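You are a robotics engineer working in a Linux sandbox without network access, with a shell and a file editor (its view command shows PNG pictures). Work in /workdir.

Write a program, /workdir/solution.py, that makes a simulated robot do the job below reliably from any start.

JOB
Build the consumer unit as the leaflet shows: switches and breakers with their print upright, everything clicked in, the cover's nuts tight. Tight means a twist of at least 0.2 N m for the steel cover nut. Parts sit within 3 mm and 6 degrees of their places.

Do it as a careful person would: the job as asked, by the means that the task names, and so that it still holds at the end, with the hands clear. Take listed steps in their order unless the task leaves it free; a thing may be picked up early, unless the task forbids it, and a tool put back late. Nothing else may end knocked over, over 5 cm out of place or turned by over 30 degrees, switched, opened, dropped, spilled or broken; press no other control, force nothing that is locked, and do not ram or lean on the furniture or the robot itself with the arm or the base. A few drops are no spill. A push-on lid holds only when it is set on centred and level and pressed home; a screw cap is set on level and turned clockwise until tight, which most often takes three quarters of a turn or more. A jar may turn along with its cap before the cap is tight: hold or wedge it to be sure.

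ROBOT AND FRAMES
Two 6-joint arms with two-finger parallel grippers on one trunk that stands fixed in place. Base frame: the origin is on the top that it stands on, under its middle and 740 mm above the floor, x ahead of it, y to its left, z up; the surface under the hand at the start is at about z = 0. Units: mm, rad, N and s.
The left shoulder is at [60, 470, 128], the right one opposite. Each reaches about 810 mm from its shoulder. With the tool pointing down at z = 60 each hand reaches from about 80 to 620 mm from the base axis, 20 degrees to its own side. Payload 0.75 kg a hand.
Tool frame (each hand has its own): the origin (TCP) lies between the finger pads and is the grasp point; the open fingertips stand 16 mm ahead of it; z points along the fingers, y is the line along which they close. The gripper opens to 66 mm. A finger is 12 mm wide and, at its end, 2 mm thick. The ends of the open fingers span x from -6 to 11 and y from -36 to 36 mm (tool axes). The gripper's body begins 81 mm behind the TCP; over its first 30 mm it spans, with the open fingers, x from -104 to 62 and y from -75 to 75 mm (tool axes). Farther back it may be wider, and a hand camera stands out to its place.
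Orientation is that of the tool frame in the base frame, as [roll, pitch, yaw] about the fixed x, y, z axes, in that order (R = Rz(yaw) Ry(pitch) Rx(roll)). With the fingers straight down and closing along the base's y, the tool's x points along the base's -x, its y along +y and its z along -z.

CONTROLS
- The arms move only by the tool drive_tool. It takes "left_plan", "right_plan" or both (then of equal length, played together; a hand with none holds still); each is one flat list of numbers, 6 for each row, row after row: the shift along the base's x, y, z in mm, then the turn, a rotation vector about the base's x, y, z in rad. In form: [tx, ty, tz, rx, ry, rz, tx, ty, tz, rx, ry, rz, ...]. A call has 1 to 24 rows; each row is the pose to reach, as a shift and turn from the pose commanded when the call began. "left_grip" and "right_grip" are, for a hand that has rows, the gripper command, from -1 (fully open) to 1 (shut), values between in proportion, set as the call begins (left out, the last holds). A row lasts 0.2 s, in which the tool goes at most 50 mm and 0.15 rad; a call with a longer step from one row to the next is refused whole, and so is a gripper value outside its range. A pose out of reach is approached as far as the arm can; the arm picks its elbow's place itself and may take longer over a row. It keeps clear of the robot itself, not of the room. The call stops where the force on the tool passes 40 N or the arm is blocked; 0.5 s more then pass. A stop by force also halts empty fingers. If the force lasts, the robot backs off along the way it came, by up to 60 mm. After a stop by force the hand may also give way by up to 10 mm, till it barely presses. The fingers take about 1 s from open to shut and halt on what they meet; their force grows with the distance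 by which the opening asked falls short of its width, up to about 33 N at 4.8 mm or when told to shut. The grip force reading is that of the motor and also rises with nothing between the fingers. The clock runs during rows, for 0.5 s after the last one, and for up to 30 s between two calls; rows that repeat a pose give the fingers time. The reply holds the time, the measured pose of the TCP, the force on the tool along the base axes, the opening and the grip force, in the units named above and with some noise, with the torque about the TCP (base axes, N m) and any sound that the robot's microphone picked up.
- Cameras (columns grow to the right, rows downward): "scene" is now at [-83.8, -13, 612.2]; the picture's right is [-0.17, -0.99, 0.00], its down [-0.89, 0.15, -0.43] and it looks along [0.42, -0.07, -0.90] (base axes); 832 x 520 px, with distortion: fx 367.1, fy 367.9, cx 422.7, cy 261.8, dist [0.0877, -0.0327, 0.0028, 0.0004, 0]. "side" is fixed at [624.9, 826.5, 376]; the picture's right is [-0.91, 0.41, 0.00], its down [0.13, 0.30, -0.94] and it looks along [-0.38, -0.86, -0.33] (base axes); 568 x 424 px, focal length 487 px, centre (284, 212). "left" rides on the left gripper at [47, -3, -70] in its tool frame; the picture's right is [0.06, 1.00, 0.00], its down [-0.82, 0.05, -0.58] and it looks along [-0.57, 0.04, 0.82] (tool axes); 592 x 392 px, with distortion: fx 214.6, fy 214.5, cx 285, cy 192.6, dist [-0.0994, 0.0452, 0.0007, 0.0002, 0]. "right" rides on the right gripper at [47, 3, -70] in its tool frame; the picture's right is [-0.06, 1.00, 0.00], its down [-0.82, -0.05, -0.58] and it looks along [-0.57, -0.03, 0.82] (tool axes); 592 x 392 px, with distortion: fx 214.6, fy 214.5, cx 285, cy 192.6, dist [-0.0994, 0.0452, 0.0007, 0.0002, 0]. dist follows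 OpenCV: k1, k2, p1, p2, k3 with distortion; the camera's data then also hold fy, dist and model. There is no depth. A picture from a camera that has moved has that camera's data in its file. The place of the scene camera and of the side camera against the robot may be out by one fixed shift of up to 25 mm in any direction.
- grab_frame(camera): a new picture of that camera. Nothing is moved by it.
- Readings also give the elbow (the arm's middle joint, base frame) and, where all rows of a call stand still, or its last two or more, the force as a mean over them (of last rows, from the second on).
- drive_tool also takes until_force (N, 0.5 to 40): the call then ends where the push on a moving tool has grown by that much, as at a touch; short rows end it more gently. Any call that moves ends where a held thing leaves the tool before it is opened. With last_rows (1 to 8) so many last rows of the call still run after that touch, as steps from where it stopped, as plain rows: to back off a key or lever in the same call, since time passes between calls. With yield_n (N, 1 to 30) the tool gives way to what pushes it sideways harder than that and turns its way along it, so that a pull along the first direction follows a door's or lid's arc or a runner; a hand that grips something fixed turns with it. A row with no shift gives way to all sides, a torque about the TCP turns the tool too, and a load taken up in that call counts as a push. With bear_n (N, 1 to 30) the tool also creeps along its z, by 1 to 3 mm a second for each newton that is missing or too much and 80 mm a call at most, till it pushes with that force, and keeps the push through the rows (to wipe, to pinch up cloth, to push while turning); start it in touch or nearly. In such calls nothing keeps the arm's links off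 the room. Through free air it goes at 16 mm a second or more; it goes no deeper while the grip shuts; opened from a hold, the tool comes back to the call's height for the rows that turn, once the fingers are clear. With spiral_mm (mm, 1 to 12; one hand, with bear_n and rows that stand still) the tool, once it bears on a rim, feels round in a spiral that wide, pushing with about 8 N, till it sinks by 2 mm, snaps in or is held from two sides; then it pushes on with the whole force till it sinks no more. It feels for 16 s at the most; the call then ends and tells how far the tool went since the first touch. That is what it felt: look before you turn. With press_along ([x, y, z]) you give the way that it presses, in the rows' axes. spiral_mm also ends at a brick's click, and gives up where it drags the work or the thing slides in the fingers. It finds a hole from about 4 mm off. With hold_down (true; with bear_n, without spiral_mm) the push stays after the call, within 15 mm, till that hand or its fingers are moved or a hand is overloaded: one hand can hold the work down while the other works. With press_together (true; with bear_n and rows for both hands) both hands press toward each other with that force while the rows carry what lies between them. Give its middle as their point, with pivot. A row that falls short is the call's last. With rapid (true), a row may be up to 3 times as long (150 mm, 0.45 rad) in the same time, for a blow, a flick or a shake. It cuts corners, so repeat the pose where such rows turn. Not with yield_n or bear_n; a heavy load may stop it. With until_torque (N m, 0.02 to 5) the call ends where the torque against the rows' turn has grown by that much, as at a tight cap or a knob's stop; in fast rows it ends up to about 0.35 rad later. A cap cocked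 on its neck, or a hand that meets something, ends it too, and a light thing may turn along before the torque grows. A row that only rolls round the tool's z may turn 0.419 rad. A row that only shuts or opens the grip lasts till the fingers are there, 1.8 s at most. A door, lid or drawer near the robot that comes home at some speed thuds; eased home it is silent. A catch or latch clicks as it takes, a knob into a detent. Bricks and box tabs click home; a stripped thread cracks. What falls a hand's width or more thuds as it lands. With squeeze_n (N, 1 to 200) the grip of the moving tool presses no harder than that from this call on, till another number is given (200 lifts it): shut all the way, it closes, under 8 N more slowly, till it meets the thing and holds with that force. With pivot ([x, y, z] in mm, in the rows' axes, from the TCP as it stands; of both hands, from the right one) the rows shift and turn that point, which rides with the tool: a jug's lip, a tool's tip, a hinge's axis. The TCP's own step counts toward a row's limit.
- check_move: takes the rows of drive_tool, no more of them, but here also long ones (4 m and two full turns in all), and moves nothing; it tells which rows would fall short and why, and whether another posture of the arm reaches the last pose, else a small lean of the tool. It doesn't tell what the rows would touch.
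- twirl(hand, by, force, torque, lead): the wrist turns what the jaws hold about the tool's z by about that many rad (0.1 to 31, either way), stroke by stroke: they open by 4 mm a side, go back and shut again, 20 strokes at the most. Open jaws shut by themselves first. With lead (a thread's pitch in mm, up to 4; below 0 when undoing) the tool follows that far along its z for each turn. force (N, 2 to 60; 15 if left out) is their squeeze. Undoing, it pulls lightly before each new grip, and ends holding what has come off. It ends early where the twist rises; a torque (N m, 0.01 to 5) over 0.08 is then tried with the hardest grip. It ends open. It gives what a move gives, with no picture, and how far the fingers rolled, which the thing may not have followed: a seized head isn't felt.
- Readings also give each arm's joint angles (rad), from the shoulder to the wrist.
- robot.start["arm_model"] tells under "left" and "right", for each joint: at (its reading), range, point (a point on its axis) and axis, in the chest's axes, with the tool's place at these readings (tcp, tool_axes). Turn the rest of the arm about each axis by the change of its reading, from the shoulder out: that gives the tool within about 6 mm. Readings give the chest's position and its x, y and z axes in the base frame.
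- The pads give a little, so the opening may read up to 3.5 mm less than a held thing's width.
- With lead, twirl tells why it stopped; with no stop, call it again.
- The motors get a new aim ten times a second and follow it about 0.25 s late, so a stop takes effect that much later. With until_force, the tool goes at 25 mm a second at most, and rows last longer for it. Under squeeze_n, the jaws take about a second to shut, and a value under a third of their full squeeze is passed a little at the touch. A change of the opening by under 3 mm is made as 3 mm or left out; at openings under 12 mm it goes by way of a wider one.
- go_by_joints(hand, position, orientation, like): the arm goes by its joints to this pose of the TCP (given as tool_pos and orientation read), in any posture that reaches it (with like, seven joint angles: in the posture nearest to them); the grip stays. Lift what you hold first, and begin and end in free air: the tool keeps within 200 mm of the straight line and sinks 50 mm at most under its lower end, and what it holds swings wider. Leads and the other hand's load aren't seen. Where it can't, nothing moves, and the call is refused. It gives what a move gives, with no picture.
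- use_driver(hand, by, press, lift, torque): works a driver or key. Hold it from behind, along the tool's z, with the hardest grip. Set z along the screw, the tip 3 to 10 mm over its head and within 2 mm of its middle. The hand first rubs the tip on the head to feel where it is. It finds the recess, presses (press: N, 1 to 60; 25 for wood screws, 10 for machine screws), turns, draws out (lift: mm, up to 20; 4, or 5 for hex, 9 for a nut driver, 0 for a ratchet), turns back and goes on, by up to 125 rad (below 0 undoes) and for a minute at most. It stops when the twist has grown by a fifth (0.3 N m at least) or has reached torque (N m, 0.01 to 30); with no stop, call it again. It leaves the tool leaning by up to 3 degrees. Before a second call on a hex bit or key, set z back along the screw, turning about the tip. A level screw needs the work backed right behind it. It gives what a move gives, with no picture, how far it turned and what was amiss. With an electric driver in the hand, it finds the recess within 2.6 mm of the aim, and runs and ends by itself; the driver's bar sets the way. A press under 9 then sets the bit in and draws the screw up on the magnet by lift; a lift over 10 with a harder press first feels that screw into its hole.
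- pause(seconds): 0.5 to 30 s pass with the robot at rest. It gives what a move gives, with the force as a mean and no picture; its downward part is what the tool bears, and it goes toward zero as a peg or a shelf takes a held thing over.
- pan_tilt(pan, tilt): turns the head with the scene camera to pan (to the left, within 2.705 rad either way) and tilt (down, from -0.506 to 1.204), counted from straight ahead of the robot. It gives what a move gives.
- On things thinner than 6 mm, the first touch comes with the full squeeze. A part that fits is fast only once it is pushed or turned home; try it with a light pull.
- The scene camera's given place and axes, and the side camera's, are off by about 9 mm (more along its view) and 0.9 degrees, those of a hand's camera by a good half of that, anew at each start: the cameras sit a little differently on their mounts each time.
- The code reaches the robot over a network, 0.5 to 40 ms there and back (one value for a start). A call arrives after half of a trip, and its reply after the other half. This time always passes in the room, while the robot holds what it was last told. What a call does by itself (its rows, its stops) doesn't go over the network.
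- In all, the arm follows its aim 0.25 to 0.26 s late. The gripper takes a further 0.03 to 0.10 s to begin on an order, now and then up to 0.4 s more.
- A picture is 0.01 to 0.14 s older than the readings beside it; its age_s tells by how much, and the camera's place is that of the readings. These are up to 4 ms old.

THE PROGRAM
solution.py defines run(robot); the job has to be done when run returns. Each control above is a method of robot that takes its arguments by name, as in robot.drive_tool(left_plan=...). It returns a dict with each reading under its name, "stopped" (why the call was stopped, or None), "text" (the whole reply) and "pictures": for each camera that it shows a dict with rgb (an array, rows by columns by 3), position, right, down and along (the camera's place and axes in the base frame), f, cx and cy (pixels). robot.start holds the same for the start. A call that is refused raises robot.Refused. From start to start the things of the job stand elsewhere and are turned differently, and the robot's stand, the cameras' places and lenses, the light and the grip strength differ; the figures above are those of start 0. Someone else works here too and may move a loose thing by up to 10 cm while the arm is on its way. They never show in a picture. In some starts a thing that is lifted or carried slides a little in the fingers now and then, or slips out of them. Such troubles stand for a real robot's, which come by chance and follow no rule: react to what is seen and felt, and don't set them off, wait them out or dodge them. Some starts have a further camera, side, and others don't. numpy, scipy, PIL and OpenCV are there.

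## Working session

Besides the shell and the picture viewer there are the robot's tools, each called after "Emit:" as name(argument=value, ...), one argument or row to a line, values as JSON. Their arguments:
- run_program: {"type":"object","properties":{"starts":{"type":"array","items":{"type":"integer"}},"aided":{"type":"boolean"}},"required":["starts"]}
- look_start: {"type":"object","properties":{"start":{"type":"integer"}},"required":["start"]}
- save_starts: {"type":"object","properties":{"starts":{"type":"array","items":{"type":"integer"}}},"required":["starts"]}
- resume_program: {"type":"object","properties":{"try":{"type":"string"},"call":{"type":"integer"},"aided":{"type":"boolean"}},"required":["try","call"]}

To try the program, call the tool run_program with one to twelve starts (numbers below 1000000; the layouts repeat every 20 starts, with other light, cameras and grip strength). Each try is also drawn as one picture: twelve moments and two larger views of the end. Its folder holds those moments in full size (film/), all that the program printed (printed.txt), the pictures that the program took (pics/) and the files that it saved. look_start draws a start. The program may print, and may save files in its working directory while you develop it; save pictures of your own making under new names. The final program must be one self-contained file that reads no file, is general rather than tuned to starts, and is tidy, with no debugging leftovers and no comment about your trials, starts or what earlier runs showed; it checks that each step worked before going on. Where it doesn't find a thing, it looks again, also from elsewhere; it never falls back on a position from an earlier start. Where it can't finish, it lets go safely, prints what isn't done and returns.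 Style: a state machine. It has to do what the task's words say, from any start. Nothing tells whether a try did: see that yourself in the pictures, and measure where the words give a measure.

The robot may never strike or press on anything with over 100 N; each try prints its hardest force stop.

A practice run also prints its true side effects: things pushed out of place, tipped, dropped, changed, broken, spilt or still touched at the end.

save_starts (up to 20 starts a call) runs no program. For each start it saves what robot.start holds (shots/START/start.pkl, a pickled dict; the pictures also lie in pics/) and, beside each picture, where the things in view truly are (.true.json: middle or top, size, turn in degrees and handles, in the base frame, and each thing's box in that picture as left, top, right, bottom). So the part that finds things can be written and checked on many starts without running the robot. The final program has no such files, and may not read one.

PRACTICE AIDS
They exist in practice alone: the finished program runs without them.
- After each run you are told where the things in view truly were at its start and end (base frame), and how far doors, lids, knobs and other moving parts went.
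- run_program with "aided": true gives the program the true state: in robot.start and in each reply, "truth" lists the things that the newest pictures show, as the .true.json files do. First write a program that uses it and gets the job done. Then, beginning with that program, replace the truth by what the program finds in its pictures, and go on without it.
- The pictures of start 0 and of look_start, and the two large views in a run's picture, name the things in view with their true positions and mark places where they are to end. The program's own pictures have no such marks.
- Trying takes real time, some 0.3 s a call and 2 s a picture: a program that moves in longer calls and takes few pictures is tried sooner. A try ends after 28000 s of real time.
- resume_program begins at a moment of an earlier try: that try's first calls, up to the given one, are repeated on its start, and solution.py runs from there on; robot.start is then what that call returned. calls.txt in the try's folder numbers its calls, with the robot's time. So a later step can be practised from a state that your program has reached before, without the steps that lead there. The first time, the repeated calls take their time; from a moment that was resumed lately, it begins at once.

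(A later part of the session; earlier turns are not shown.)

Emit:
run_program(
  starts=[20,21,22,23,24,25,26,27,28,29],
  aided=true,
)

```text
start 20: the program ran to its end; ended at 14 s after 6 calls; force stops 0; side effects: none; picture: runs/018_start20/film.png
truly, at the start (base frame, mm): consumer unit base middle [367.0, -35.0, 52.0], turned -89.0 degrees; orange busbar middle [154.0, -149.0, 13.0], turned -99.0 degrees; white front cover middle [353.0, -360.0, 43.0], turned 1.0 degrees; cable grommet middle [493.0, 415.0, 14.0], turned -176.0 degrees; cable grommet middle [436.0, 289.0, 20.0], turned 113.0 degrees; blue neutral bar middle [175.0, 149.0, 15.0], turned -49.0 degrees; green earth bar middle [174.0, 14.0, 15.0], turned 79.0 degrees; red main switch middle [435.0, 341.0, 46.0], turned -89.0 degrees; black trip switch middle [531.0, 280.0, 27.0], turned 68.0 degrees; yellow breaker middle [312.0, 254.0, 46.0], turned -89.0 degrees; yellow breaker middle [314.0, 154.0, 46.0], turned -89.0 degrees; blue breaker middle [310.0, 354.0, 46.0], turned -89.0 degrees; blue breaker middle [313.0, 204.0, 46.0], turned -89.0 degrees; green breaker middle [311.0, 304.0, 46.0], turned -89.0 degrees; green breaker middle [438.0, 211.0, 46.0], turned -89.0 degrees; grey blanking module middle [420.0, -227.0, 18.0], turned -128.0 degrees
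truly, at the end (base frame, mm): consumer unit base middle [367.0, -35.0, 52.0], turned -89.0 degrees; orange busbar middle [154.0, -149.0, 13.0], turned -99.0 degrees; white front cover middle [353.0, -360.0, 43.0], turned 1.0 degrees; cable grommet middle [493.0, 415.0, 14.0], turned -176.0 degrees; cable grommet middle [436.0, 289.0, 20.0], turned 113.0 degrees; blue neutral bar middle [175.0, 149.0, 15.0], turned -49.0 degrees; green earth bar middle [174.0, 14.0, 15.0], turned 79.0 degrees; red main switch middle [435.0, 341.0, 46.0], turned -89.0 degrees; black trip switch middle [531.0, 280.0, 27.0], turned 68.0 degrees; yellow breaker middle [312.0, 254.0, 46.0], turned -89.0 degrees; yellow breaker middle [314.0, 154.0, 46.0], turned -89.0 degrees; blue breaker middle [310.0, 354.0, 46.0], turned -89.0 degrees; blue breaker middle [313.0, 204.0, 46.0], turned -89.0 degrees; green breaker middle [311.0, 304.0, 46.0], turned -89.0 degrees; green breaker middle [438.0, 211.0, 46.0], turned -89.0 degrees; grey blanking module middle [420.0, -227.0, 18.0], turned -128.0 degrees

start 21: the program ran to its end; ended at 13 s after 6 calls; force stops 0; side effects: none; picture: runs/018_start21/film.png
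truly, at the start (base frame, mm): consumer unit base middle [409.0, -60.0, 52.0], turned -91.0 degrees; orange busbar middle [255.0, -33.0, 16.0], turned -35.0 degrees; white front cover middle [328.0, -436.0, 43.0], turned -135.0 degrees; cable grommet middle [578.0, 180.0, 20.0], turned -42.0 degrees; cable grommet middle [242.0, 238.0, 20.0], turned -144.0 degrees; blue neutral bar middle [196.0, 66.0, 13.0], turned 156.0 degrees; green earth bar middle [202.0, -194.0, 15.0], turned -107.0 degrees; red main switch middle [565.0, 261.0, 27.0], turned 90.0 degrees; black trip switch middle [288.0, 385.0, 25.0], turned 89.0 degrees; yellow breaker middle [363.0, 231.0, 46.0], turned -91.0 degrees; yellow breaker middle [362.0, 131.0, 46.0], turned -91.0 degrees; blue breaker middle [365.0, 331.0, 46.0], turned -91.0 degrees; blue breaker middle [362.0, 181.0, 46.0], turned -91.0 degrees; green breaker middle [364.0, 281.0, 46.0], turned -91.0 degrees; green breaker middle [487.0, 184.0, 46.0], turned -91.0 degrees; grey blanking module middle [406.0, -245.0, 42.0], turned -91.0 degrees
truly, at the end (base frame, mm): consumer unit base middle [409.0, -60.0, 52.0], turned -91.0 degrees; orange busbar middle [255.0, -33.0, 16.0], turned -35.0 degrees; white front cover middle [328.0, -436.0, 43.0], turned -135.0 degrees; cable grommet middle [578.0, 180.0, 20.0], turned -42.0 degrees; cable grommet middle [242.0, 238.0, 20.0], turned -144.0 degrees; blue neutral bar middle [196.0, 66.0, 13.0], turned 156.0 degrees; green earth bar middle [202.0, -194.0, 15.0], turned -107.0 degrees; red main switch middle [565.0, 261.0, 27.0], turned 90.0 degrees; black trip switch middle [288.0, 385.0, 25.0], turned 89.0 degrees; yellow breaker middle [363.0, 231.0, 46.0], turned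 -91.0 degrees; yellow breaker middle [362.0, 131.0, 46.0], turned -91.0 degrees; blue breaker middle [365.0, 331.0, 46.0], turned -91.0 degrees; blue breaker middle [362.0, 181.0, 46.0], turned -91.0 degrees; green breaker middle [364.0, 281.0, 46.0], turned -91.0 degrees; green breaker middle [487.0, 184.0, 46.0], turned -91.0 degrees; grey blanking module middle [406.0, -245.0, 42.0], turned -91.0 degrees

start 22: the program ran to its end; ended at 14 s after 6 calls; force stops 0; side effects: none; picture: runs/018_start22/film.png
truly, at the start (base frame, mm): consumer unit base middle [409.0, -53.0, 52.0], turned -91.0 degrees; orange busbar middle [223.0, -138.0, 16.0], turned 169.0 degrees; white front cover middle [400.0, -464.0, 43.0], turned 108.0 degrees; cable grommet middle [290.0, 338.0, 20.0], turned 75.0 degrees; cable grommet middle [615.0, 391.0, 14.0], turned 179.0 degrees; blue neutral bar middle [197.0, 285.0, 12.0], turned -67.0 degrees; green earth bar middle [189.0, 100.0, 12.0], turned -34.0 degrees; red main switch middle [465.0, 380.0, 26.0], turned 89.0 degrees; black trip switch middle [566.0, 231.0, 27.0], turned 8.0 degrees; yellow breaker middle [364.0, 237.0, 46.0], turned -91.0 degrees; yellow breaker middle [363.0, 137.0, 46.0], turned -91.0 degrees; blue breaker middle [366.0, 337.0, 46.0], turned -91.0 degrees; blue breaker middle [363.0, 187.0, 46.0], turned -91.0 degrees; green breaker middle [365.0, 287.0, 46.0], turned -91.0 degrees; green breaker middle [488.0, 190.0, 46.0], turned -91.0 degrees; grey blanking module middle [406.0, -238.0, 42.0], turned -91.0 degrees
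truly, at the end (base frame, mm): consumer unit base middle [409.0, -53.0, 52.0], turned -91.0 degrees; orange busbar middle [223.0, -138.0, 16.0], turned 169.0 degrees; white front cover middle [400.0, -464.0, 43.0], turned 108.0 degrees; cable grommet middle [290.0, 338.0, 20.0], turned 75.0 degrees; cable grommet middle [615.0, 391.0, 14.0], turned 179.0 degrees; blue neutral bar middle [197.0, 285.0, 12.0], turned -67.0 degrees; green earth bar middle [189.0, 100.0, 12.0], turned -34.0 degrees; red main switch middle [465.0, 380.0, 26.0], turned 89.0 degrees; black trip switch middle [566.0, 231.0, 27.0], turned 8.0 degrees; yellow breaker middle [364.0, 237.0, 46.0], turned -91.0 degrees; yellow breaker middle [363.0, 137.0, 46.0], turned -91.0 degrees; blue breaker middle [366.0, 337.0, 46.0], turned -91.0 degrees; blue breaker middle [363.0, 187.0, 46.0], turned -91.0 degrees; green breaker middle [365.0, 287.0, 46.0], turned -91.0 degrees; green breaker middle [488.0, 190.0, 46.0], turned -91.0 degrees; grey blanking module middle [406.0, -238.0, 42.0], turned -91.0 degrees

start 23: the program ran to its end; ended at 13 s after 6 calls; force stops 0; side effects: none; picture: runs/018_start23/film.png
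truly, at the start (base frame, mm): consumer unit base middle [419.0, -64.0, 52.0], turned -91.0 degrees; orange busbar middle [215.0, -228.0, 16.0], turned 39.0 degrees; white front cover middle [410.0, -366.0, 43.0], turned 95.0 degrees; cable grommet middle [542.0, 242.0, 20.0], turned 4.0 degrees; cable grommet middle [306.0, 355.0, 20.0], turned 89.0 degrees; blue neutral bar middle [207.0, -30.0, 14.0], turned 30.0 degrees; green earth bar middle [230.0, 73.0, 15.0], turned 166.0 degrees; red main switch middle [205.0, 229.0, 25.0], turned 177.0 degrees; black trip switch middle [240.0, 326.0, 27.0], turned -174.0 degrees; yellow breaker middle [372.0, 227.0, 46.0], turned -91.0 degrees; yellow breaker middle [371.0, 127.0, 46.0], turned -91.0 degrees; blue breaker middle [374.0, 327.0, 46.0], turned -91.0 degrees; blue breaker middle [372.0, 177.0, 46.0], turned -91.0 degrees; green breaker middle [373.0, 277.0, 46.0], turned -91.0 degrees; green breaker middle [497.0, 180.0, 46.0], turned -91.0 degrees; grey blanking module middle [220.0, -108.0, 18.0], turned 175.0 degrees
truly, at the end (base frame, mm): consumer unit base middle [419.0, -64.0, 52.0], turned -91.0 degrees; orange busbar middle [215.0, -228.0, 16.0], turned 39.0 degrees; white front cover middle [410.0, -366.0, 43.0], turned 95.0 degrees; cable grommet middle [542.0, 242.0, 20.0], turned 4.0 degrees; cable grommet middle [306.0, 355.0, 20.0], turned 89.0 degrees; blue neutral bar middle [207.0, -30.0, 14.0], turned 30.0 degrees; green earth bar middle [230.0, 73.0, 15.0], turned 166.0 degrees; red main switch middle [205.0, 229.0, 25.0], turned 177.0 degrees; black trip switch middle [240.0, 326.0, 27.0], turned -174.0 degrees; yellow breaker middle [372.0, 227.0, 46.0], turned -91.0 degrees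; yellow breaker middle [371.0, 127.0, 46.0], turned -91.0 degrees; blue breaker middle [374.0, 327.0, 46.0], turned -91.0 degrees; blue breaker middle [372.0, 177.0, 46.0], turned -91.0 degrees; green breaker middle [373.0, 277.0, 46.0], turned -91.0 degrees; green breaker middle [497.0, 180.0, 46.0], turned -91.0 degrees; grey blanking module middle [220.0, -108.0, 18.0], turned 175.0 degrees

start 24: the program ran to its end; ended at 14 s after 6 calls; force stops 0; side effects: none; picture: runs/018_start24/film.png
truly, at the start (base frame, mm): consumer unit base middle [363.0, 52.0, 52.0], turned -91.0 degrees; orange busbar middle [222.0, -36.0, 16.0], turned -91.0 degrees; white front cover middle [360.0, -348.0, 43.0], turned -104.0 degrees; cable grommet middle [190.0, 225.0, 20.0], turned 33.0 degrees; cable grommet middle [137.0, 165.0, 14.0], turned -83.0 degrees; blue neutral bar middle [151.0, -21.0, 14.0], turned 44.0 degrees; green earth bar middle [168.0, 63.0, 15.0], turned 175.0 degrees; red main switch middle [505.0, 491.0, 25.0], turned 89.0 degrees; black trip switch middle [422.0, 482.0, 27.0], turned 87.0 degrees; yellow breaker middle [317.0, 342.0, 46.0], turned -91.0 degrees; yellow breaker middle [316.0, 242.0, 46.0], turned -91.0 degrees; blue breaker middle [318.0, 442.0, 46.0], turned -91.0 degrees; blue breaker middle [316.0, 292.0, 46.0], turned -91.0 degrees; green breaker middle [318.0, 392.0, 46.0], turned -91.0 degrees; green breaker middle [441.0, 296.0, 46.0], turned -91.0 degrees; grey blanking module middle [393.0, -150.0, 18.0], turned -110.0 degrees
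truly, at the end (base frame, mm): consumer unit base middle [363.0, 52.0, 52.0], turned -91.0 degrees; orange busbar middle [222.0, -36.0, 16.0], turned -91.0 degrees; white front cover middle [360.0, -348.0, 43.0], turned -104.0 degrees; cable grommet middle [190.0, 225.0, 20.0], turned 33.0 degrees; cable grommet middle [137.0, 165.0, 14.0], turned -83.0 degrees; blue neutral bar middle [151.0, -21.0, 14.0], turned 44.0 degrees; green earth bar middle [168.0, 63.0, 15.0], turned 175.0 degrees; red main switch middle [505.0, 491.0, 25.0], turned 89.0 degrees; black trip switch middle [422.0, 482.0, 27.0], turned 87.0 degrees; yellow breaker middle [317.0, 342.0, 46.0], turned -91.0 degrees; yellow breaker middle [316.0, 242.0, 46.0], turned -91.0 degrees; blue breaker middle [318.0, 442.0, 46.0], turned -91.0 degrees; blue breaker middle [316.0, 292.0, 46.0], turned -91.0 degrees; green breaker middle [318.0, 392.0, 46.0], turned -91.0 degrees; green breaker middle [441.0, 296.0, 46.0], turned -91.0 degrees; grey blanking module middle [393.0, -150.0, 18.0], turned -110.0 degrees

start 25: the program ran to its end; ended at 15 s after 6 calls; force stops 0; side effects: none; picture: runs/018_start25/film.png
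truly, at the start (base frame, mm): consumer unit base middle [390.0, -67.0, 52.0], turned -88.0 degrees; orange busbar middle [243.0, 130.0, 16.0], turned 91.0 degrees; white front cover middle [350.0, -480.0, 43.0], turned -170.0 degrees; cable grommet middle [196.0, 347.0, 20.0], turned 131.0 degrees; cable grommet middle [396.0, 338.0, 20.0], turned 165.0 degrees; blue neutral bar middle [195.0, -207.0, 15.0], turned -16.0 degrees; green earth bar middle [199.0, 15.0, 15.0], turned -115.0 degrees; red main switch middle [475.0, 348.0, 27.0], turned 121.0 degrees; black trip switch middle [453.0, 241.0, 46.0], turned -88.0 degrees; yellow breaker middle [329.0, 221.0, 46.0], turned -88.0 degrees; yellow breaker middle [333.0, 121.0, 46.0], turned -88.0 degrees; blue breaker middle [325.0, 321.0, 46.0], turned -88.0 degrees; blue breaker middle [331.0, 171.0, 46.0], turned -88.0 degrees; green breaker middle [327.0, 271.0, 46.0], turned -88.0 degrees; green breaker middle [455.0, 181.0, 46.0], turned -88.0 degrees; grey blanking module middle [480.0, -269.0, 18.0], turned -164.0 degrees
truly, at the end (base frame, mm): consumer unit base middle [390.0, -67.0, 52.0], turned -88.0 degrees; orange busbar middle [243.0, 130.0, 16.0], turned 91.0 degrees; white front cover middle [350.0, -480.0, 43.0], turned -170.0 degrees; cable grommet middle [196.0, 347.0, 20.0], turned 131.0 degrees; cable grommet middle [396.0, 338.0, 20.0], turned 165.0 degrees; blue neutral bar middle [195.0, -207.0, 15.0], turned -16.0 degrees; green earth bar middle [199.0, 15.0, 15.0], turned -115.0 degrees; red main switch middle [475.0, 348.0, 27.0], turned 121.0 degrees; black trip switch middle [453.0, 241.0, 46.0], turned -88.0 degrees; yellow breaker middle [329.0, 221.0, 46.0], turned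 -88.0 degrees; yellow breaker middle [333.0, 121.0, 46.0], turned -88.0 degrees; blue breaker middle [325.0, 321.0, 46.0], turned -88.0 degrees; blue breaker middle [331.0, 171.0, 46.0], turned -88.0 degrees; green breaker middle [327.0, 271.0, 46.0], turned -88.0 degrees; green breaker middle [455.0, 181.0, 46.0], turned -88.0 degrees; grey blanking module middle [480.0, -269.0, 18.0], turned -164.0 degrees

start 26: the program ran to its end; ended at 14 s after 6 calls; force stops 0; side effects: none; picture: runs/018_start26/film.png
truly, at the start (base frame, mm): consumer unit base middle [405.0, -58.0, 52.0], turned -90.0 degrees; orange busbar middle [271.0, -196.0, 16.0], turned -93.0 degrees; white front cover middle [407.0, -418.0, 43.0], turned 177.0 degrees; cable grommet middle [218.0, 288.0, 20.0], turned 21.0 degrees; cable grommet middle [479.0, 326.0, 20.0], turned 77.0 degrees; blue neutral bar middle [203.0, -74.0, 15.0], turned 91.0 degrees; green earth bar middle [195.0, 67.0, 14.0], turned 5.0 degrees; red main switch middle [177.0, 142.0, 23.0], turned 180.0 degrees; black trip switch middle [483.0, 385.0, 25.0], turned 87.0 degrees; yellow breaker middle [358.0, 233.0, 46.0], turned -90.0 degrees; yellow breaker middle [357.0, 133.0, 46.0], turned -90.0 degrees; blue breaker middle [359.0, 333.0, 46.0], turned -90.0 degrees; blue breaker middle [357.0, 183.0, 46.0], turned -90.0 degrees; green breaker middle [358.0, 283.0, 46.0], turned -90.0 degrees; green breaker middle [482.0, 187.0, 46.0], turned -90.0 degrees; grey blanking module middle [390.0, -273.0, 18.0], turned 21.0 degrees
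truly, at the end (base frame, mm): consumer unit base middle [405.0, -58.0, 52.0], turned -90.0 degrees; orange busbar middle [271.0, -196.0, 16.0], turned -93.0 degrees; white front cover middle [407.0, -418.0, 43.0], turned 177.0 degrees; cable grommet middle [218.0, 288.0, 20.0], turned 21.0 degrees; cable grommet middle [479.0, 326.0, 20.0], turned 77.0 degrees; blue neutral bar middle [203.0, -74.0, 15.0], turned 91.0 degrees; green earth bar middle [195.0, 67.0, 14.0], turned 5.0 degrees; red main switch middle [177.0, 142.0, 23.0], turned 180.0 degrees; black trip switch middle [483.0, 385.0, 25.0], turned 87.0 degrees; yellow breaker middle [358.0, 233.0, 46.0], turned -90.0 degrees; yellow breaker middle [357.0, 133.0, 46.0], turned -90.0 degrees; blue breaker middle [359.0, 333.0, 46.0], turned -90.0 degrees; blue breaker middle [357.0, 183.0, 46.0], turned -90.0 degrees; green breaker middle [358.0, 283.0, 46.0], turned -90.0 degrees; green breaker middle [482.0, 187.0, 46.0], turned -90.0 degrees; grey blanking module middle [390.0, -273.0, 18.0], turned 21.0 degrees

start 27: the program ran to its end; ended at 14 s after 6 calls; force stops 0; side effects: none; picture: runs/018_start27/film.png
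truly, at the start (base frame, mm): consumer unit base middle [409.0, 27.0, 52.0], turned -90.0 degrees; orange busbar middle [269.0, -64.0, 16.0], turned -90.0 degrees; white front cover middle [305.0, -345.0, 43.0], turned 165.0 degrees; cable grommet middle [260.0, 53.0, 20.0], turned 117.0 degrees; cable grommet middle [206.0, 94.0, 20.0], turned 97.0 degrees; blue neutral bar middle [263.0, 356.0, 15.0], turned -97.0 degrees; green earth bar middle [229.0, -24.0, 15.0], turned -86.0 degrees; red main switch middle [567.0, 407.0, 27.0], turned 101.0 degrees; black trip switch middle [481.0, 332.0, 46.0], turned -90.0 degrees; yellow breaker middle [356.0, 316.0, 46.0], turned -90.0 degrees; yellow breaker middle [357.0, 216.0, 46.0], turned -90.0 degrees; blue breaker middle [356.0, 416.0, 46.0], turned -90.0 degrees; blue breaker middle [357.0, 266.0, 46.0], turned -90.0 degrees; green breaker middle [356.0, 366.0, 46.0], turned -90.0 degrees; green breaker middle [482.0, 272.0, 46.0], turned -90.0 degrees; grey blanking module middle [500.0, -222.0, 18.0], turned 26.0 degrees
truly, at the end (base frame, mm): consumer unit base middle [409.0, 27.0, 52.0], turned -90.0 degrees; orange busbar middle [269.0, -64.0, 16.0], turned -90.0 degrees; white front cover middle [305.0, -345.0, 43.0], turned 165.0 degrees; cable grommet middle [260.0, 53.0, 20.0], turned 117.0 degrees; cable grommet middle [206.0, 94.0, 20.0], turned 97.0 degrees; blue neutral bar middle [263.0, 356.0, 15.0], turned -97.0 degrees; green earth bar middle [229.0, -24.0, 15.0], turned -86.0 degrees; red main switch middle [567.0, 407.0, 27.0], turned 101.0 degrees; black trip switch middle [481.0, 332.0, 46.0], turned -90.0 degrees; yellow breaker middle [356.0, 316.0, 46.0], turned -90.0 degrees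; yellow breaker middle [357.0, 216.0, 46.0], turned -90.0 degrees; blue breaker middle [356.0, 416.0, 46.0], turned -90.0 degrees; blue breaker middle [357.0, 266.0, 46.0], turned -90.0 degrees; green breaker middle [356.0, 366.0, 46.0], turned -90.0 degrees; green breaker middle [482.0, 272.0, 46.0], turned -90.0 degrees; grey blanking module middle [500.0, -222.0, 18.0], turned 26.0 degrees

start 28: the program ran to its end; ended at 14 s after 6 calls; force stops 0; side effects: none; picture: runs/018_start28/film.png
truly, at the start (base frame, mm): consumer unit base middle [402.0, -28.0, 52.0], turned -92.0 degrees; orange busbar middle [203.0, -24.0, 16.0], turned 71.0 degrees; white front cover middle [336.0, -395.0, 43.0], turned 12.0 degrees; cable grommet middle [566.0, 355.0, 20.0], turned 63.0 degrees; cable grommet middle [183.0, 357.0, 14.0], turned 95.0 degrees; blue neutral bar middle [236.0, 143.0, 15.0], turned 68.0 degrees; green earth bar middle [295.0, -30.0, 15.0], turned -92.0 degrees; red main switch middle [471.0, 348.0, 27.0], turned 99.0 degrees; black trip switch middle [487.0, 274.0, 46.0], turned -92.0 degrees; yellow breaker middle [362.0, 263.0, 46.0], turned -92.0 degrees; yellow breaker middle [358.0, 163.0, 46.0], turned -92.0 degrees; blue breaker middle [365.0, 363.0, 46.0], turned -92.0 degrees; blue breaker middle [360.0, 213.0, 46.0], turned -92.0 degrees; green breaker middle [363.0, 313.0, 46.0], turned -92.0 degrees; green breaker middle [485.0, 214.0, 46.0], turned -92.0 degrees; grey blanking module middle [395.0, -213.0, 42.0], turned -92.0 degrees
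truly, at the end (base frame, mm): consumer unit base middle [402.0, -28.0, 52.0], turned -92.0 degrees; orange busbar middle [203.0, -24.0, 16.0], turned 71.0 degrees; white front cover middle [336.0, -395.0, 43.0], turned 12.0 degrees; cable grommet middle [566.0, 355.0, 20.0], turned 63.0 degrees; cable grommet middle [183.0, 357.0, 14.0], turned 95.0 degrees; blue neutral bar middle [236.0, 143.0, 15.0], turned 68.0 degrees; green earth bar middle [295.0, -30.0, 15.0], turned -92.0 degrees; red main switch middle [471.0, 348.0, 27.0], turned 99.0 degrees; black trip switch middle [487.0, 274.0, 46.0], turned -92.0 degrees; yellow breaker middle [362.0, 263.0, 46.0], turned -92.0 degrees; yellow breaker middle [358.0, 163.0, 46.0], turned -92.0 degrees; blue breaker middle [365.0, 363.0, 46.0], turned -92.0 degrees; blue breaker middle [360.0, 213.0, 46.0], turned -92.0 degrees; green breaker middle [363.0, 313.0, 46.0], turned -92.0 degrees; green breaker middle [485.0, 214.0, 46.0], turned -92.0 degrees; grey blanking module middle [395.0, -213.0, 42.0], turned -92.0 degrees

start 29: the program ran to its end; ended at 14 s after 6 calls; force stops 0; side effects: none; picture: runs/018_start29/film.png
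truly, at the start (base frame, mm): consumer unit base middle [424.0, -55.0, 52.0], turned -90.0 degrees; orange busbar middle [232.0, -88.0, 16.0], turned -65.0 degrees; white front cover middle [445.0, -445.0, 43.0], turned -24.0 degrees; cable grommet middle [314.0, 393.0, 14.0], turned -3.0 degrees; cable grommet middle [260.0, 254.0, 20.0], turned -63.0 degrees; blue neutral bar middle [196.0, 139.0, 6.0], turned 96.0 degrees; green earth bar middle [317.0, -75.0, 15.0], turned -88.0 degrees; red main switch middle [570.0, 333.0, 27.0], turned -167.0 degrees; black trip switch middle [476.0, 399.0, 23.0], turned 90.0 degrees; yellow breaker middle [374.0, 235.0, 46.0], turned -90.0 degrees; yellow breaker middle [374.0, 135.0, 46.0], turned -90.0 degrees; blue breaker middle [374.0, 335.0, 46.0], turned -90.0 degrees; blue breaker middle [374.0, 185.0, 46.0], turned -90.0 degrees; green breaker middle [374.0, 285.0, 46.0], turned -90.0 degrees; green breaker middle [499.0, 190.0, 46.0], turned -90.0 degrees; grey blanking module middle [433.0, -251.0, 18.0], turned 89.0 degrees
truly, at the end (base frame, mm): consumer unit base middle [424.0, -55.0, 52.0], turned -90.0 degrees; orange busbar middle [232.0, -88.0, 16.0], turned -65.0 degrees; white front cover middle [445.0, -445.0, 43.0], turned -24.0 degrees; cable grommet middle [314.0, 393.0, 14.0], turned -3.0 degrees; cable grommet middle [260.0, 254.0, 20.0], turned -63.0 degrees; blue neutral bar middle [196.0, 139.0, 6.0], turned 96.0 degrees; green earth bar middle [317.0, -75.0, 15.0], turned -88.0 degrees; red main switch middle [570.0, 333.0, 27.0], turned -167.0 degrees; black trip switch middle [476.0, 399.0, 23.0], turned 90.0 degrees; yellow breaker middle [374.0, 235.0, 46.0], turned -90.0 degrees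; yellow breaker middle [374.0, 135.0, 46.0], turned -90.0 degrees; blue breaker middle [374.0, 335.0, 46.0], turned -90.0 degrees; blue breaker middle [374.0, 185.0, 46.0], turned -90.0 degrees; green breaker middle [374.0, 285.0, 46.0], turned -90.0 degrees; green breaker middle [499.0, 190.0, 46.0], turned -90.0 degrees; grey blanking module middle [433.0, -251.0, 18.0], turned 89.0 degrees
```

```bash
cd /workdir; cat runs/018_start20/out.txt | tail -30; ls runs | tail -15; wc -l src/*.py; ls dev
```

```text
   adopt #4 nut m0.96 c0.88 n13 [ 670.4 -347.9   14.6] 
   adopt #4 nut m0.96 c0.89 n11 [ 668.9 -324.7   14.6] 
   adopt #4 nut m0.98 c0.80 n21 [ 325.8 -248.2   14.6] 
   cpu 3.6
== choose  #4 t6 
== calibrate  #4 t6 
   fingers m0.97 [-3.3 0.4 -6.1|-0.3 0.3 -0.0]
Traceback (most recent call last):
  File "/workdir/dev/devrun.py", line 30, in main
    ns['experiment'](ns['ROBOT'])
    ~~~~~~~~~~~~~~~~^^^^^^^^^^^^^
  File "/workdir/dev/x_stock.py", line 6, in experiment
    state=state()
  File "/workdir/dev/hooks.py", line 17, in new
    def new(*a,**k): return f(old,*a,**k)
                            ~^^^^^^^^^^^^
  File "/workdir/dev/hooks.py", line 25, in _
    try: return old(self)
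                ~~~^^^^^^
  File "src.py", line 2112, in calibrate
    if self.rig.look(arm).track(base):
       ~~~~~~~~~~~~~^^^^^
  File "src.py", line 2036, in look
    view.take(arm.tool, fit)
    ~~~~~~~~~^^^^^^^^^^^^^^^
  File "src.py", line 1310, in take
    if thing.kind.entry and not thing.parent and not self.scene.over_base(thing.kind, thing.pose):
       ^^^^^^^^^^
AttributeError: 'Frame' object has no attribute 'kind'
END cpu 5
013_start8
014_start3
015_start3
016_start1
017_start8
018_start20
018_start21
018_start22
018_start23
018_start24
018_start25
018_start26
018_start27
018_start28
018_start29
   127 src/a_geometry.py
   158 src/b_solids.py
    73 src/c0_arm.py
    69 src/c1_gripper.py
    88 src/c2_parts.py
   135 src/c3_kinds.py
   324 src/d_vision.py
   106 src/e_belief.py
   344 src/f_view.py
   138 src/g_room.py
   163 src/h_plan.py
   316 src/i_arm.py
   440 src/j_job.py
  2481 total
__pycache__
cases.py
ckpt.py
devrun.py
ed.py
hooks.py
k0.py
k1.py
mk.py
mock.py
mont.py
pf.py
pm.py
replay.py
watch.py
x_probe.py
x_stage.py
x_stock.py
x_survey.py
x_survey_replay.py
```

```bash
cd /workdir; cat src/a_geometry.py src/b_solids.py src/c0_arm.py src/c1_gripper.py
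```

```text
"""Builds the consumer unit that the leaflet shows.

The parts are found by fitting solid models to the edges in the pictures; the same fits calibrate
the soft arms while they work. A planner strings picks, hand-overs and set-downs together until a
hand holds a part the way it goes in, and a state machine carries that out and checks each step.
Lengths are in mm, angles in rad, poses are 4 x 4 matrices.
"""
import collections
import contextlib
import functools
import itertools
import math
from math import pi, radians

import cv2
import numpy as np
from numpy.linalg import norm
from scipy.sparse import csr_matrix
from scipy.sparse.csgraph import dijkstra
from scipy.spatial import ConvexHull
from scipy.spatial.transform import Rotation

cv2.setNumThreads(1)


# ---------------------------------------------------------------- poses

UP = np.array([0.0, 0.0, 1.0])


def rot_x(a):
    c, s = math.cos(a), math.sin(a)
    return np.array([[1, 0, 0], [0, c, -s], [0, s, c]])


def rot_y(a):
    c, s = math.cos(a), math.sin(a)
    return np.array([[c, 0, s], [0, 1, 0], [-s, 0, c]])


def rot_z(a):
    c, s = math.cos(a), math.sin(a)
    return np.array([[c, -s, 0], [s, c, 0], [0, 0, 1]])


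def rot(vector):
    return cv2.Rodrigues(np.asarray(vector, float))[0]


def turn_of(R):
    """The rotation vector of a rotation matrix."""
    v = np.array([R[2, 1] - R[1, 2], R[0, 2] - R[2, 0], R[1, 0] - R[0, 1]]) / 2
    s, c = norm(v), (R[0, 0] + R[1, 1] + R[2, 2] - 1) / 2
    if c < -0.9:
        return Rotation.from_matrix(R[:3, :3]).as_rotvec()
    return v * (math.atan2(s, c) / s) if s > 1e-9 else v


def pose(R=None, p=(0, 0, 0)):
    T = np.eye(4)
    if R is not None:
        T[:3, :3] = R
    T[:3, 3] = p
    return T


def inverse(T):
    return pose(T[:3, :3].T, -T[:3, :3].T @ T[:3, 3])


def apply(T, points):
    return np.asarray(points, float) @ T[:3, :3].T + T[:3, 3]


def shifted(T, by):
    return pose(T[:3, :3], T[:3, 3] + by)


def nudged(T, step):
    """T shifted by step[:3] and turned about its own origin by step[3:], in the outer axes."""
    return pose(rot(step[3:]) @ T[:3, :3], T[:3, 3] + step[:3])


def difference(A, B):
    """The step that nudges B into A."""
    return np.concatenate([A[:3, 3] - B[:3, 3], turn_of(A[:3, :3] @ B[:3, :3].T)])


def sizes(shift, turn):
    """A step's six sizes, from mm and degrees."""
    return np.concatenate([np.ones(3) * shift, np.radians(np.ones(3) * turn)])


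def spread(shift, turn):
    """A pose's covariance from its standard deviations, in mm and degrees."""
    return np.diag(sizes(shift, turn) ** 2)


def blend(A, B, share):
    return nudged(A, difference(B, A) * share)


def skew(v):
    return np.array([[0, -v[2], v[1]], [v[2], 0, -v[0]], [-v[1], v[0], 0]])


def unit(v):
    return v / (norm(v, axis=-1, keepdims=True) + 1e-12)


def wrapped(a):
    return (a + pi) % (2 * pi) - pi


def heading(v):
    return math.atan2(v[1], v[0])


def rot_between(a, b):
    """The shortest rotation that takes the direction a to b."""
    axis = np.cross(a, b)
    return rot(unit(axis) * math.atan2(norm(axis), np.dot(a, b)))


def thinned(points, pitch):
    """One of the points from each cube of that size."""
    return points[np.unique(np.round(points / pitch), axis=0, return_index=True)[1]]


# ---------------------------------------------------------------- solid models

# A material's look under white light: the logs of red and of blue over green, how far these may
# stray, the range of its brightest channel, and how telling it is.
MATERIALS = {
    'white': (0.00, 0.00, 0.05, 80, 300, 1),
    'grey': (-0.02, 0.04, 0.045, 50, 200, 1),
    'rail': (0.01, 0.00, 0.05, 60, 185, 1),
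    'black': (0.00, 0.03, 0.055, 0, 75, 1.5),
    'steel': (0.02, 0.00, 0.06, 30, 300, 1),
    'brass': (0.16, -0.52, 0.18, 45, 300, 1.5),
    'copper': (0.45, -0.35, 0.17, 40, 300, 1.5),
    'orange': (0.62, -0.52, 0.15, 55, 300, 2),
    'red': (0.95, -0.10, 0.22, 50, 300, 3),
    'yellow': (0.15, -1.10, 0.26, 105, 300, 3),
    'green': (-0.68, -0.45, 0.19, 35, 240, 2),
    'blue': (-0.40, 0.55, 0.12, 55, 300, 2),
    'mat': (-0.17, 0.21, 0.05, 35, 185, 0),
    'wood': (0.15, -0.33, 0.09, 50, 300, 0),
    'robot': (0.00, 0.00, 0.12, 0, 135, 0),
}
MATERIAL = {name: i for i, name in enumerate(MATERIALS)}
LOOKS = np.array(list(MATERIALS.values()), np.float32)
NOTHING = -1


def box(x, y, z, material):
    return np.array(list(itertools.product(x, y, z)), float), material


def slab(x, profile, material):
    """A convex profile in y and z, drawn out along x."""
    return np.array([(a, y, z) for a in x for y, z in profile], float), material


def lathe(x, y, profile, material, sides=20):
    """A convex profile of radius and z, turned about the upright through x, y."""
    angles = np.arange(sides) * 2 * pi / sides
    wider = 1 + (pi / sides) ** 2 / 3
    return np.array([(x + r * wider * math.cos(a), y + r * wider * math.sin(a), z)
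                     for r, z in profile for a in angles]), material


def ring(x, y, profile, material, sides=16):
    angles = np.arange(sides + 1) * 2 * pi / sides
    wider = 1 + (pi / sides) ** 2 / 3
    return [(np.array([(x + r * wider * math.cos(a), y + r * wider * math.sin(a), z)
                       for r, z in profile for a in angles[i:i + 2]]), material) for i in range(sides)]


def blocks_of(solids):
    """The lowest and highest corner of each solid that is more than a coat of paint."""
    return np.array([(corners.min(0), corners.max(0)) for corners, _ in solids if np.ptp(corners, axis=0).min() > 1.5])


def facets(corners):
    """The planes, the edges and the triangles of a convex solid."""
    hull = ConvexHull(corners)
    planes, of_triangle = [], []
    for equation in hull.equations:
        same = [i for i, p in enumerate(planes) if np.abs(p - equation).max() < 1e-5]
        of_triangle.append(same[0] if same else len(planes))
        if not same:
            planes.append(equation)
    edges = []
    for i, (triangle, neighbours) in enumerate(zip(hull.simplices, hull.neighbors)):
        for k, j in enumerate(neighbours):
            if i < j and of_triangle[i] != of_triangle[j]:
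                edges.append((corners[np.delete(triangle, k)], hull.equations[i, :3], hull.equations[j, :3]))
    return np.array(planes), edges, [(corners[t], e[:3]) for t, e in zip(hull.simplices, hull.equations)]


class Shape:
    """A union of convex solids, with points spread over its edges, its faces and lines drawn on top."""

    def __init__(self, solids, pitch=1.2, lowest=-np.inf, lines=()):
        def strewn(a, b, left, right):
            n = max(1, round(norm(b - a) / pitch))
            return [(*(a + (b - a) * (i + 0.5) / n), *((b - a) / n), *left, *right) for i in range(n)]

        planes, first, paint, face_rows = [], [], [], []
        edge_rows = [row for ends in lines for row in strewn(*np.array(ends, float), UP, UP)]
        draw = np.random.default_rng(0)
        for corners, material in solids:
            own, edges, triangles = facets(corners)
            first.append(len(paint))
            planes.append(own)
            paint += [MATERIAL[material]] * len(own)
            for ends, left, right in edges:
                edge_rows += strewn(*ends, left, right)
            for (a, b, c), normal in triangles:
                n = int(norm(np.cross(b - a, c - a)) / 2 / (2.5 * pitch) ** 2 + draw.random())
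                face_rows += [(*p, *normal, MATERIAL[material])
                              for p in draw.dirichlet((1, 1, 1), n) @ np.array([a, b, c])]
        self.solids = solids
        self.planes = np.vstack(planes).astype(np.float32)
        self.first, self.paint = np.array(first), np.array(paint)
        self.corners = np.vstack([corners for corners, _ in solids])
        self.low, self.high = self.corners.min(0), self.corners.max(0)
        self.middle, self.radius = (self.low + self.high) / 2, norm(self.high - self.low) / 2
        self.solid_middle = np.array([(c.min(0) + c.max(0)) / 2 for c, _ in solids])
        self.solid_radius = np.array([norm(c.max(0) - c.min(0)) / 2 for c, _ in solids])
        self.hull = self.corners[ConvexHull(self.corners).vertices]
        edge_rows, face_rows = np.array(edge_rows), np.array(face_rows)
        edge_rows = edge_rows[(self.distance(edge_rows[:, :3]) > -0.05) & (edge_rows[:, 2] > lowest)]
        face_rows = face_rows[self.distance(face_rows[:, :3] + 0.05 * face_rows[:, 3:6]) > 0]
        # Any first few of the face points are a fair sample, with more than their share on small patches.
        counts = np.bincount(face_rows[:, 6].astype(int))[face_rows[:, 6].astype(int)]
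        face_rows = face_rows[np.argsort(draw.random(len(face_rows)) * counts ** 0.5)]
        self.edge, self.run, self.left, self.right = np.split(edge_rows, 4, axis=1)
        self.drawn = (self.left == self.right).all(1)
        self.sharp = self.drawn | ((self.left * self.right).sum(1) < math.cos(radians(28)))
        self.edge_lot = np.arange(len(self.edge)) * 0.6180339887 % 1
        self.face, self.face_normal = face_rows[:, :3], face_rows[:, 3:6]
        self.face_paint, self.face_area = face_rows[:, 6].astype(int), (2.5 * pitch) ** 2

    def distance(self, points):
        """Roughly how far points lie outside the shape; below zero inside."""
        return functools.reduce(np.minimum, ((planes[:, :3] @ points.T + planes[:, 3:]).max(0)
                                             for planes in np.split(self.planes, self.first[1:])))

    def cast(self, eye, rays):
        """Where unit rays from the eye first meet the shape: the distance and the plane."""
        depth, plane = np.full(len(rays), np.inf, np.float32), np.zeros(len(rays), int)
        offset = self.solid_middle - eye
        along = rays @ offset.T
        near = ((offset ** 2).sum(1) - along ** 2 < self.solid_radius ** 2) & (along > -self.solid_radius)
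        ends = np.append(self.first[1:], len(self.planes))
        heights = self.planes[:, :3] @ eye + self.planes[:, 3]
        for k in np.flatnonzero(near.any(0)):
            which, own = np.flatnonzero(near[:, k]), slice(self.first[k], ends[k])
            slope = self.planes[own, :3] @ rays[which].T + 1e-12
            at = -heights[own, None] / slope
            entering = np.where(slope < 0, at, -np.inf)
            enter, leave = entering.max(0), np.where(slope > 0, at, np.inf).min(0)
            hit = (enter < leave) & (enter > 0) & (enter < depth[which])
            depth[which[hit]] = enter[hit]
            plane[which[hit]] = entering[:, hit].argmax(0) + self.first[k]
        return depth, plane


def cast(placed, rays):
    """Casts unit rays from a camera into shapes placed in its frame: distance, material, normal."""
    depth, paint = np.full(len(rays), np.inf, np.float32), np.full(len(rays), NOTHING)
    normal = np.zeros((len(rays), 3))
    for shape, T in placed:
        middle = apply(T, shape.middle)
        along = rays @ middle
        which = np.flatnonzero((middle @ middle - along ** 2 < shape.radius ** 2) & (along > -shape.radius))
        if len(which):
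            reach, plane = shape.cast(-T[:3, :3].T @ T[:3, 3], rays[which] @ T[:3, :3])
            nearer = reach < depth[which]
            which, plane = which[nearer], plane[nearer]
            depth[which], paint[which] = reach[nearer], shape.paint[plane]
            normal[which] = shape.planes[plane, :3] @ T[:3, :3].T
    return depth, paint, normal


# ---------------------------------------------------------------- the arms' kinematics

SHOULDERS = {'left': np.array([60.0, 470.0, 128.3]), 'right': np.array([60.0, -470.0, 128.3])}
UPPER_ARM, FOREARM, HAND = np.array([60.0, 0.0, 300.0]), 300.0, 199.7
TOOL_AXES = np.array([[0.0, 0, 1], [0, 1, 0], [-1, 0, 0]])
# The joint angles used here: inside the joints' ranges, and away from a straight elbow or wrist.
LOWEST = np.array([-2.0, -1.6, 0.52, -2.9, 0.3, -2.92])
HIGHEST = np.array([2.0, 1.15, 2.95, 2.9, 2.1, 2.92])


def turns(angles, axis):
    """Rotation matrices about the x, y or z axis for an array of angles."""
    R = np.zeros(np.shape(angles) + (3, 3))
    i, j = (axis + 1) % 3, (axis + 2) % 3
    R[..., axis, axis], R[..., i, i], R[..., j, i] = 1, np.cos(angles), np.sin(angles)
    R[..., j, j], R[..., i, j] = R[..., i, i], -R[..., j, i]
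    return R


class Posture:
    """Where an arm's joints and tool are at the joint angles q, or at an array of them."""

    def __init__(self, side, q):
        q = np.moveaxis(np.asarray(q, float), -1, 0)
        upper = turns(q[0], 2) @ turns(q[1], 1)
        fore = upper @ turns(q[2] - pi / 2, 1)
        hand = fore @ turns(q[3], 0) @ turns(q[4], 1)
        self.shoulder = SHOULDERS[side] + 0 * upper[..., 0]
        self.elbow = self.shoulder + upper @ UPPER_ARM
        self.wrist = self.elbow + fore[..., 0] * FOREARM
        self.upper_arm, self.forearm = upper, fore
        self.axes = [UP, upper[..., 1], upper[..., 1], fore[..., 0], hand[..., 1], hand[..., 0]]
        self.tool = np.zeros(q.shape[1:] + (4, 4))
        self.tool[..., :3, :3] = hand @ turns(q[5], 0) @ TOOL_AXES
        self.tool[..., :3, 3], self.tool[..., 3, 3] = self.wrist + hand[..., 0] * HAND, 1

    def jacobian(self, point):
        """How a point that rides on the tool shifts and turns with each joint."""
        pivots = np.array([self.shoulder, self.shoulder, self.elbow, self.wrist, self.wrist, self.wrist])
        return np.hstack([np.cross(self.axes, point - pivots), self.axes]).T

    def loads(self):
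        """The torques, in N m, that the arm's own weight puts on its joints."""
        links = ((2, 8, (self.shoulder + self.elbow) / 2), (4, 8, (self.elbow + self.wrist) / 2),
                 (6, 6, self.wrist + 70 * self.tool[:3, 2] - 8 * self.tool[:3, 0]))
        return sum(-weight * self.jacobian(middle)[2] * (np.arange(6) < joints) for joints, weight, middle in links) / 1000


def joints_for(side, tools):
    """The joint angles, elbow up, for a pose of the tool or an array of them."""
    wrist = tools[..., :3, 3] - HAND * tools[..., :3, 2] - SHOULDERS[side]
    reach, upper = norm(wrist, axis=-1), norm(UPPER_ARM)
    waist = np.arctan2(wrist[..., 1], wrist[..., 0])
    rise = np.arcsin(wrist[..., 2] / reach) + np.arccos(np.clip(
        (upper ** 2 + reach ** 2 - FOREARM ** 2) / (2 * upper * reach), -1, 1))
    pitch = np.arccos(np.clip((reach ** 2 - upper ** 2 - FOREARM ** 2) / (2 * upper * FOREARM), -1, 1)) - rise
    shoulder = math.atan2(UPPER_ARM[2], UPPER_ARM[0]) - rise
    rest = turns(-pitch, 1) @ turns(-waist, 2) @ tools[..., :3, :3] @ TOOL_AXES.T
    return np.stack([waist, shoulder, pitch - shoulder + pi / 2, np.arctan2(rest[..., 1, 0], -rest[..., 2, 0]),
                     np.arccos(np.clip(rest[..., 0, 0], -1, 1)), np.arctan2(rest[..., 0, 1], rest[..., 0, 2])], -1)


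def leeway(q):
    """How far joint angles are from the ends of their ranges, and the hand from the forearm; below zero outside."""
    folded = HIGHEST[4] + 0.45 * np.minimum(np.cos(q[..., 5]), 0) - q[..., 4]
    return np.minimum(np.minimum(q - LOWEST, HIGHEST - q).min(-1), folded)


def pointing(facing, lean=0.0):
    """A tool that points down, its camera looking along a heading, its fingers leaning that way."""
    return rot_z(facing) @ rot_y(-lean) @ np.diag([-1.0, 1.0, -1.0])


# ---------------------------------------------------------------- the gripper, in its tool frame

TIP = np.array([2.5, 0.0, 16.0])
OPEN = 66.0
SIDES = (-1, 1)


def finger_solids(opening):
    """Both fingers: two struts each that meet in the tip, and the root behind them."""
    apex = [(0.8, 0.1, 16), (0.8, 1.0, 16), (0.8, 1.85, -1.5), (0.8, 7.9, -1.5)]
    struts = [apex + [(7.6, 0.1, 16), (7.6, 1.0, 16), (17.35, 5.3, -36), (17.65, 24.5, -36),
                      (7.8, 5.3, -36), (7.8, 24.5, -36)],
              apex + [(-2.6, 0.1, 16), (-2.6, 1.0, 16), (-21.3, 5.2, -36), (-21.3, 20.8, -36),
                      (-10.8, 5.2, -36), (-10.8, 20.8, -36)]]
    roots = [[(x, y, z) for y in (5.3, 26.5) for x, z in outline] for outline in (
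        ((7.8, -36), (17.5, -36), (24.5, -43), (27, -51), (25, -59), (18, -62)),
        ((-10.8, -36), (-21.3, -36), (-27, -52), (-25, -60), (-18, -62)),
        ((-20, -57), (20, -57), (-20, -78), (20, -78)))]
    return [((np.array(corners) + (0, opening / 2, 0)) * (1, side, 1), 'robot')
            for side in (1, -1) for corners in struts + roots]


@functools.lru_cache(maxsize=None)
def finger_shape(opening):
    return Shape(finger_solids(opening), pitch=0.7, lowest=-31)


def fingers(opening):
    return finger_shape(round(opening * 2) / 2)


# The rail, the motor, the blind housing and the camera.
HAND_BODY = [box((-30, 20), (-76, 76), (-108, -76), 'robot'), box((-38, 22), (-25, 25), (-200, -105), 'robot'),
             box((-106, -36), (-23, 23), (-140, -86), 'robot'), box((20, 64), (-17, 17), (-102, -64), 'robot')]
HAND_SHAPE = Shape(HAND_BODY, pitch=10)
UPPER_ARM_SHAPE = Shape([box((-45, 100), (-60, 60), (-40, 335), 'robot')], pitch=20)
FOREARM_SHAPE = Shape([box((-40, FOREARM + 35), (-42, 42), (-32, 32), 'robot')], pitch=20)


def finger_section(back):
    """A finger's extent in x, and outward from its tip's inner face, that far behind its tip."""
    return ((max(-2.6 - 0.36 * back, -27), 7.6 + 0.19 * back + 9 * (back > 55)),
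            (min(0.1 * back, 5.3), min(1 + 0.42 * back, 26.5)))


@functools.lru_cache(maxsize=None)
def hand_beads(opening):
    """Spheres, as rows of x, y, z and radius, that stand for the hand where it must keep clear of things."""
    beads = []
    for back, side in itertools.product((0, 5, 11, 18, 26, 35, 45, 56, 68), SIDES):
        (x0, x1), (y0, y1), r = *finger_section(back), 0.07 * back
        beads += [(x, side * (opening / 2 + y), TIP[2] - back, r)
                  for x in np.linspace(x0 + r, x1 - r, 3) for y in (y0 + r, y1 - r)]
    for corners, _ in HAND_BODY:
        counts = np.round(np.ptp(corners, axis=0) / 24).astype(int)
        cell = np.ptp(corners, axis=0) / counts
        beads += [(*(corners.min(0) + cell * (np.array(i) + 0.5)), norm(cell) / 2) for i in np.ndindex(*counts)]
    return np.array(beads)


def hand_blocks(opening):
    """Boxes that stand for the hand where it is in the other hand's way."""
    solids = list(HAND_BODY)
    for (near, far), side in itertools.product(itertools.pairwise((0, 7, 15, 25, 38, 54, 94)), SIDES):
        x, y = finger_section(far)
        solids.append(box(x, (side * opening / 2, side * (opening / 2 + y[1])), (TIP[2] - near, TIP[2] - far), 'robot'))
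    return blocks_of(solids)
```

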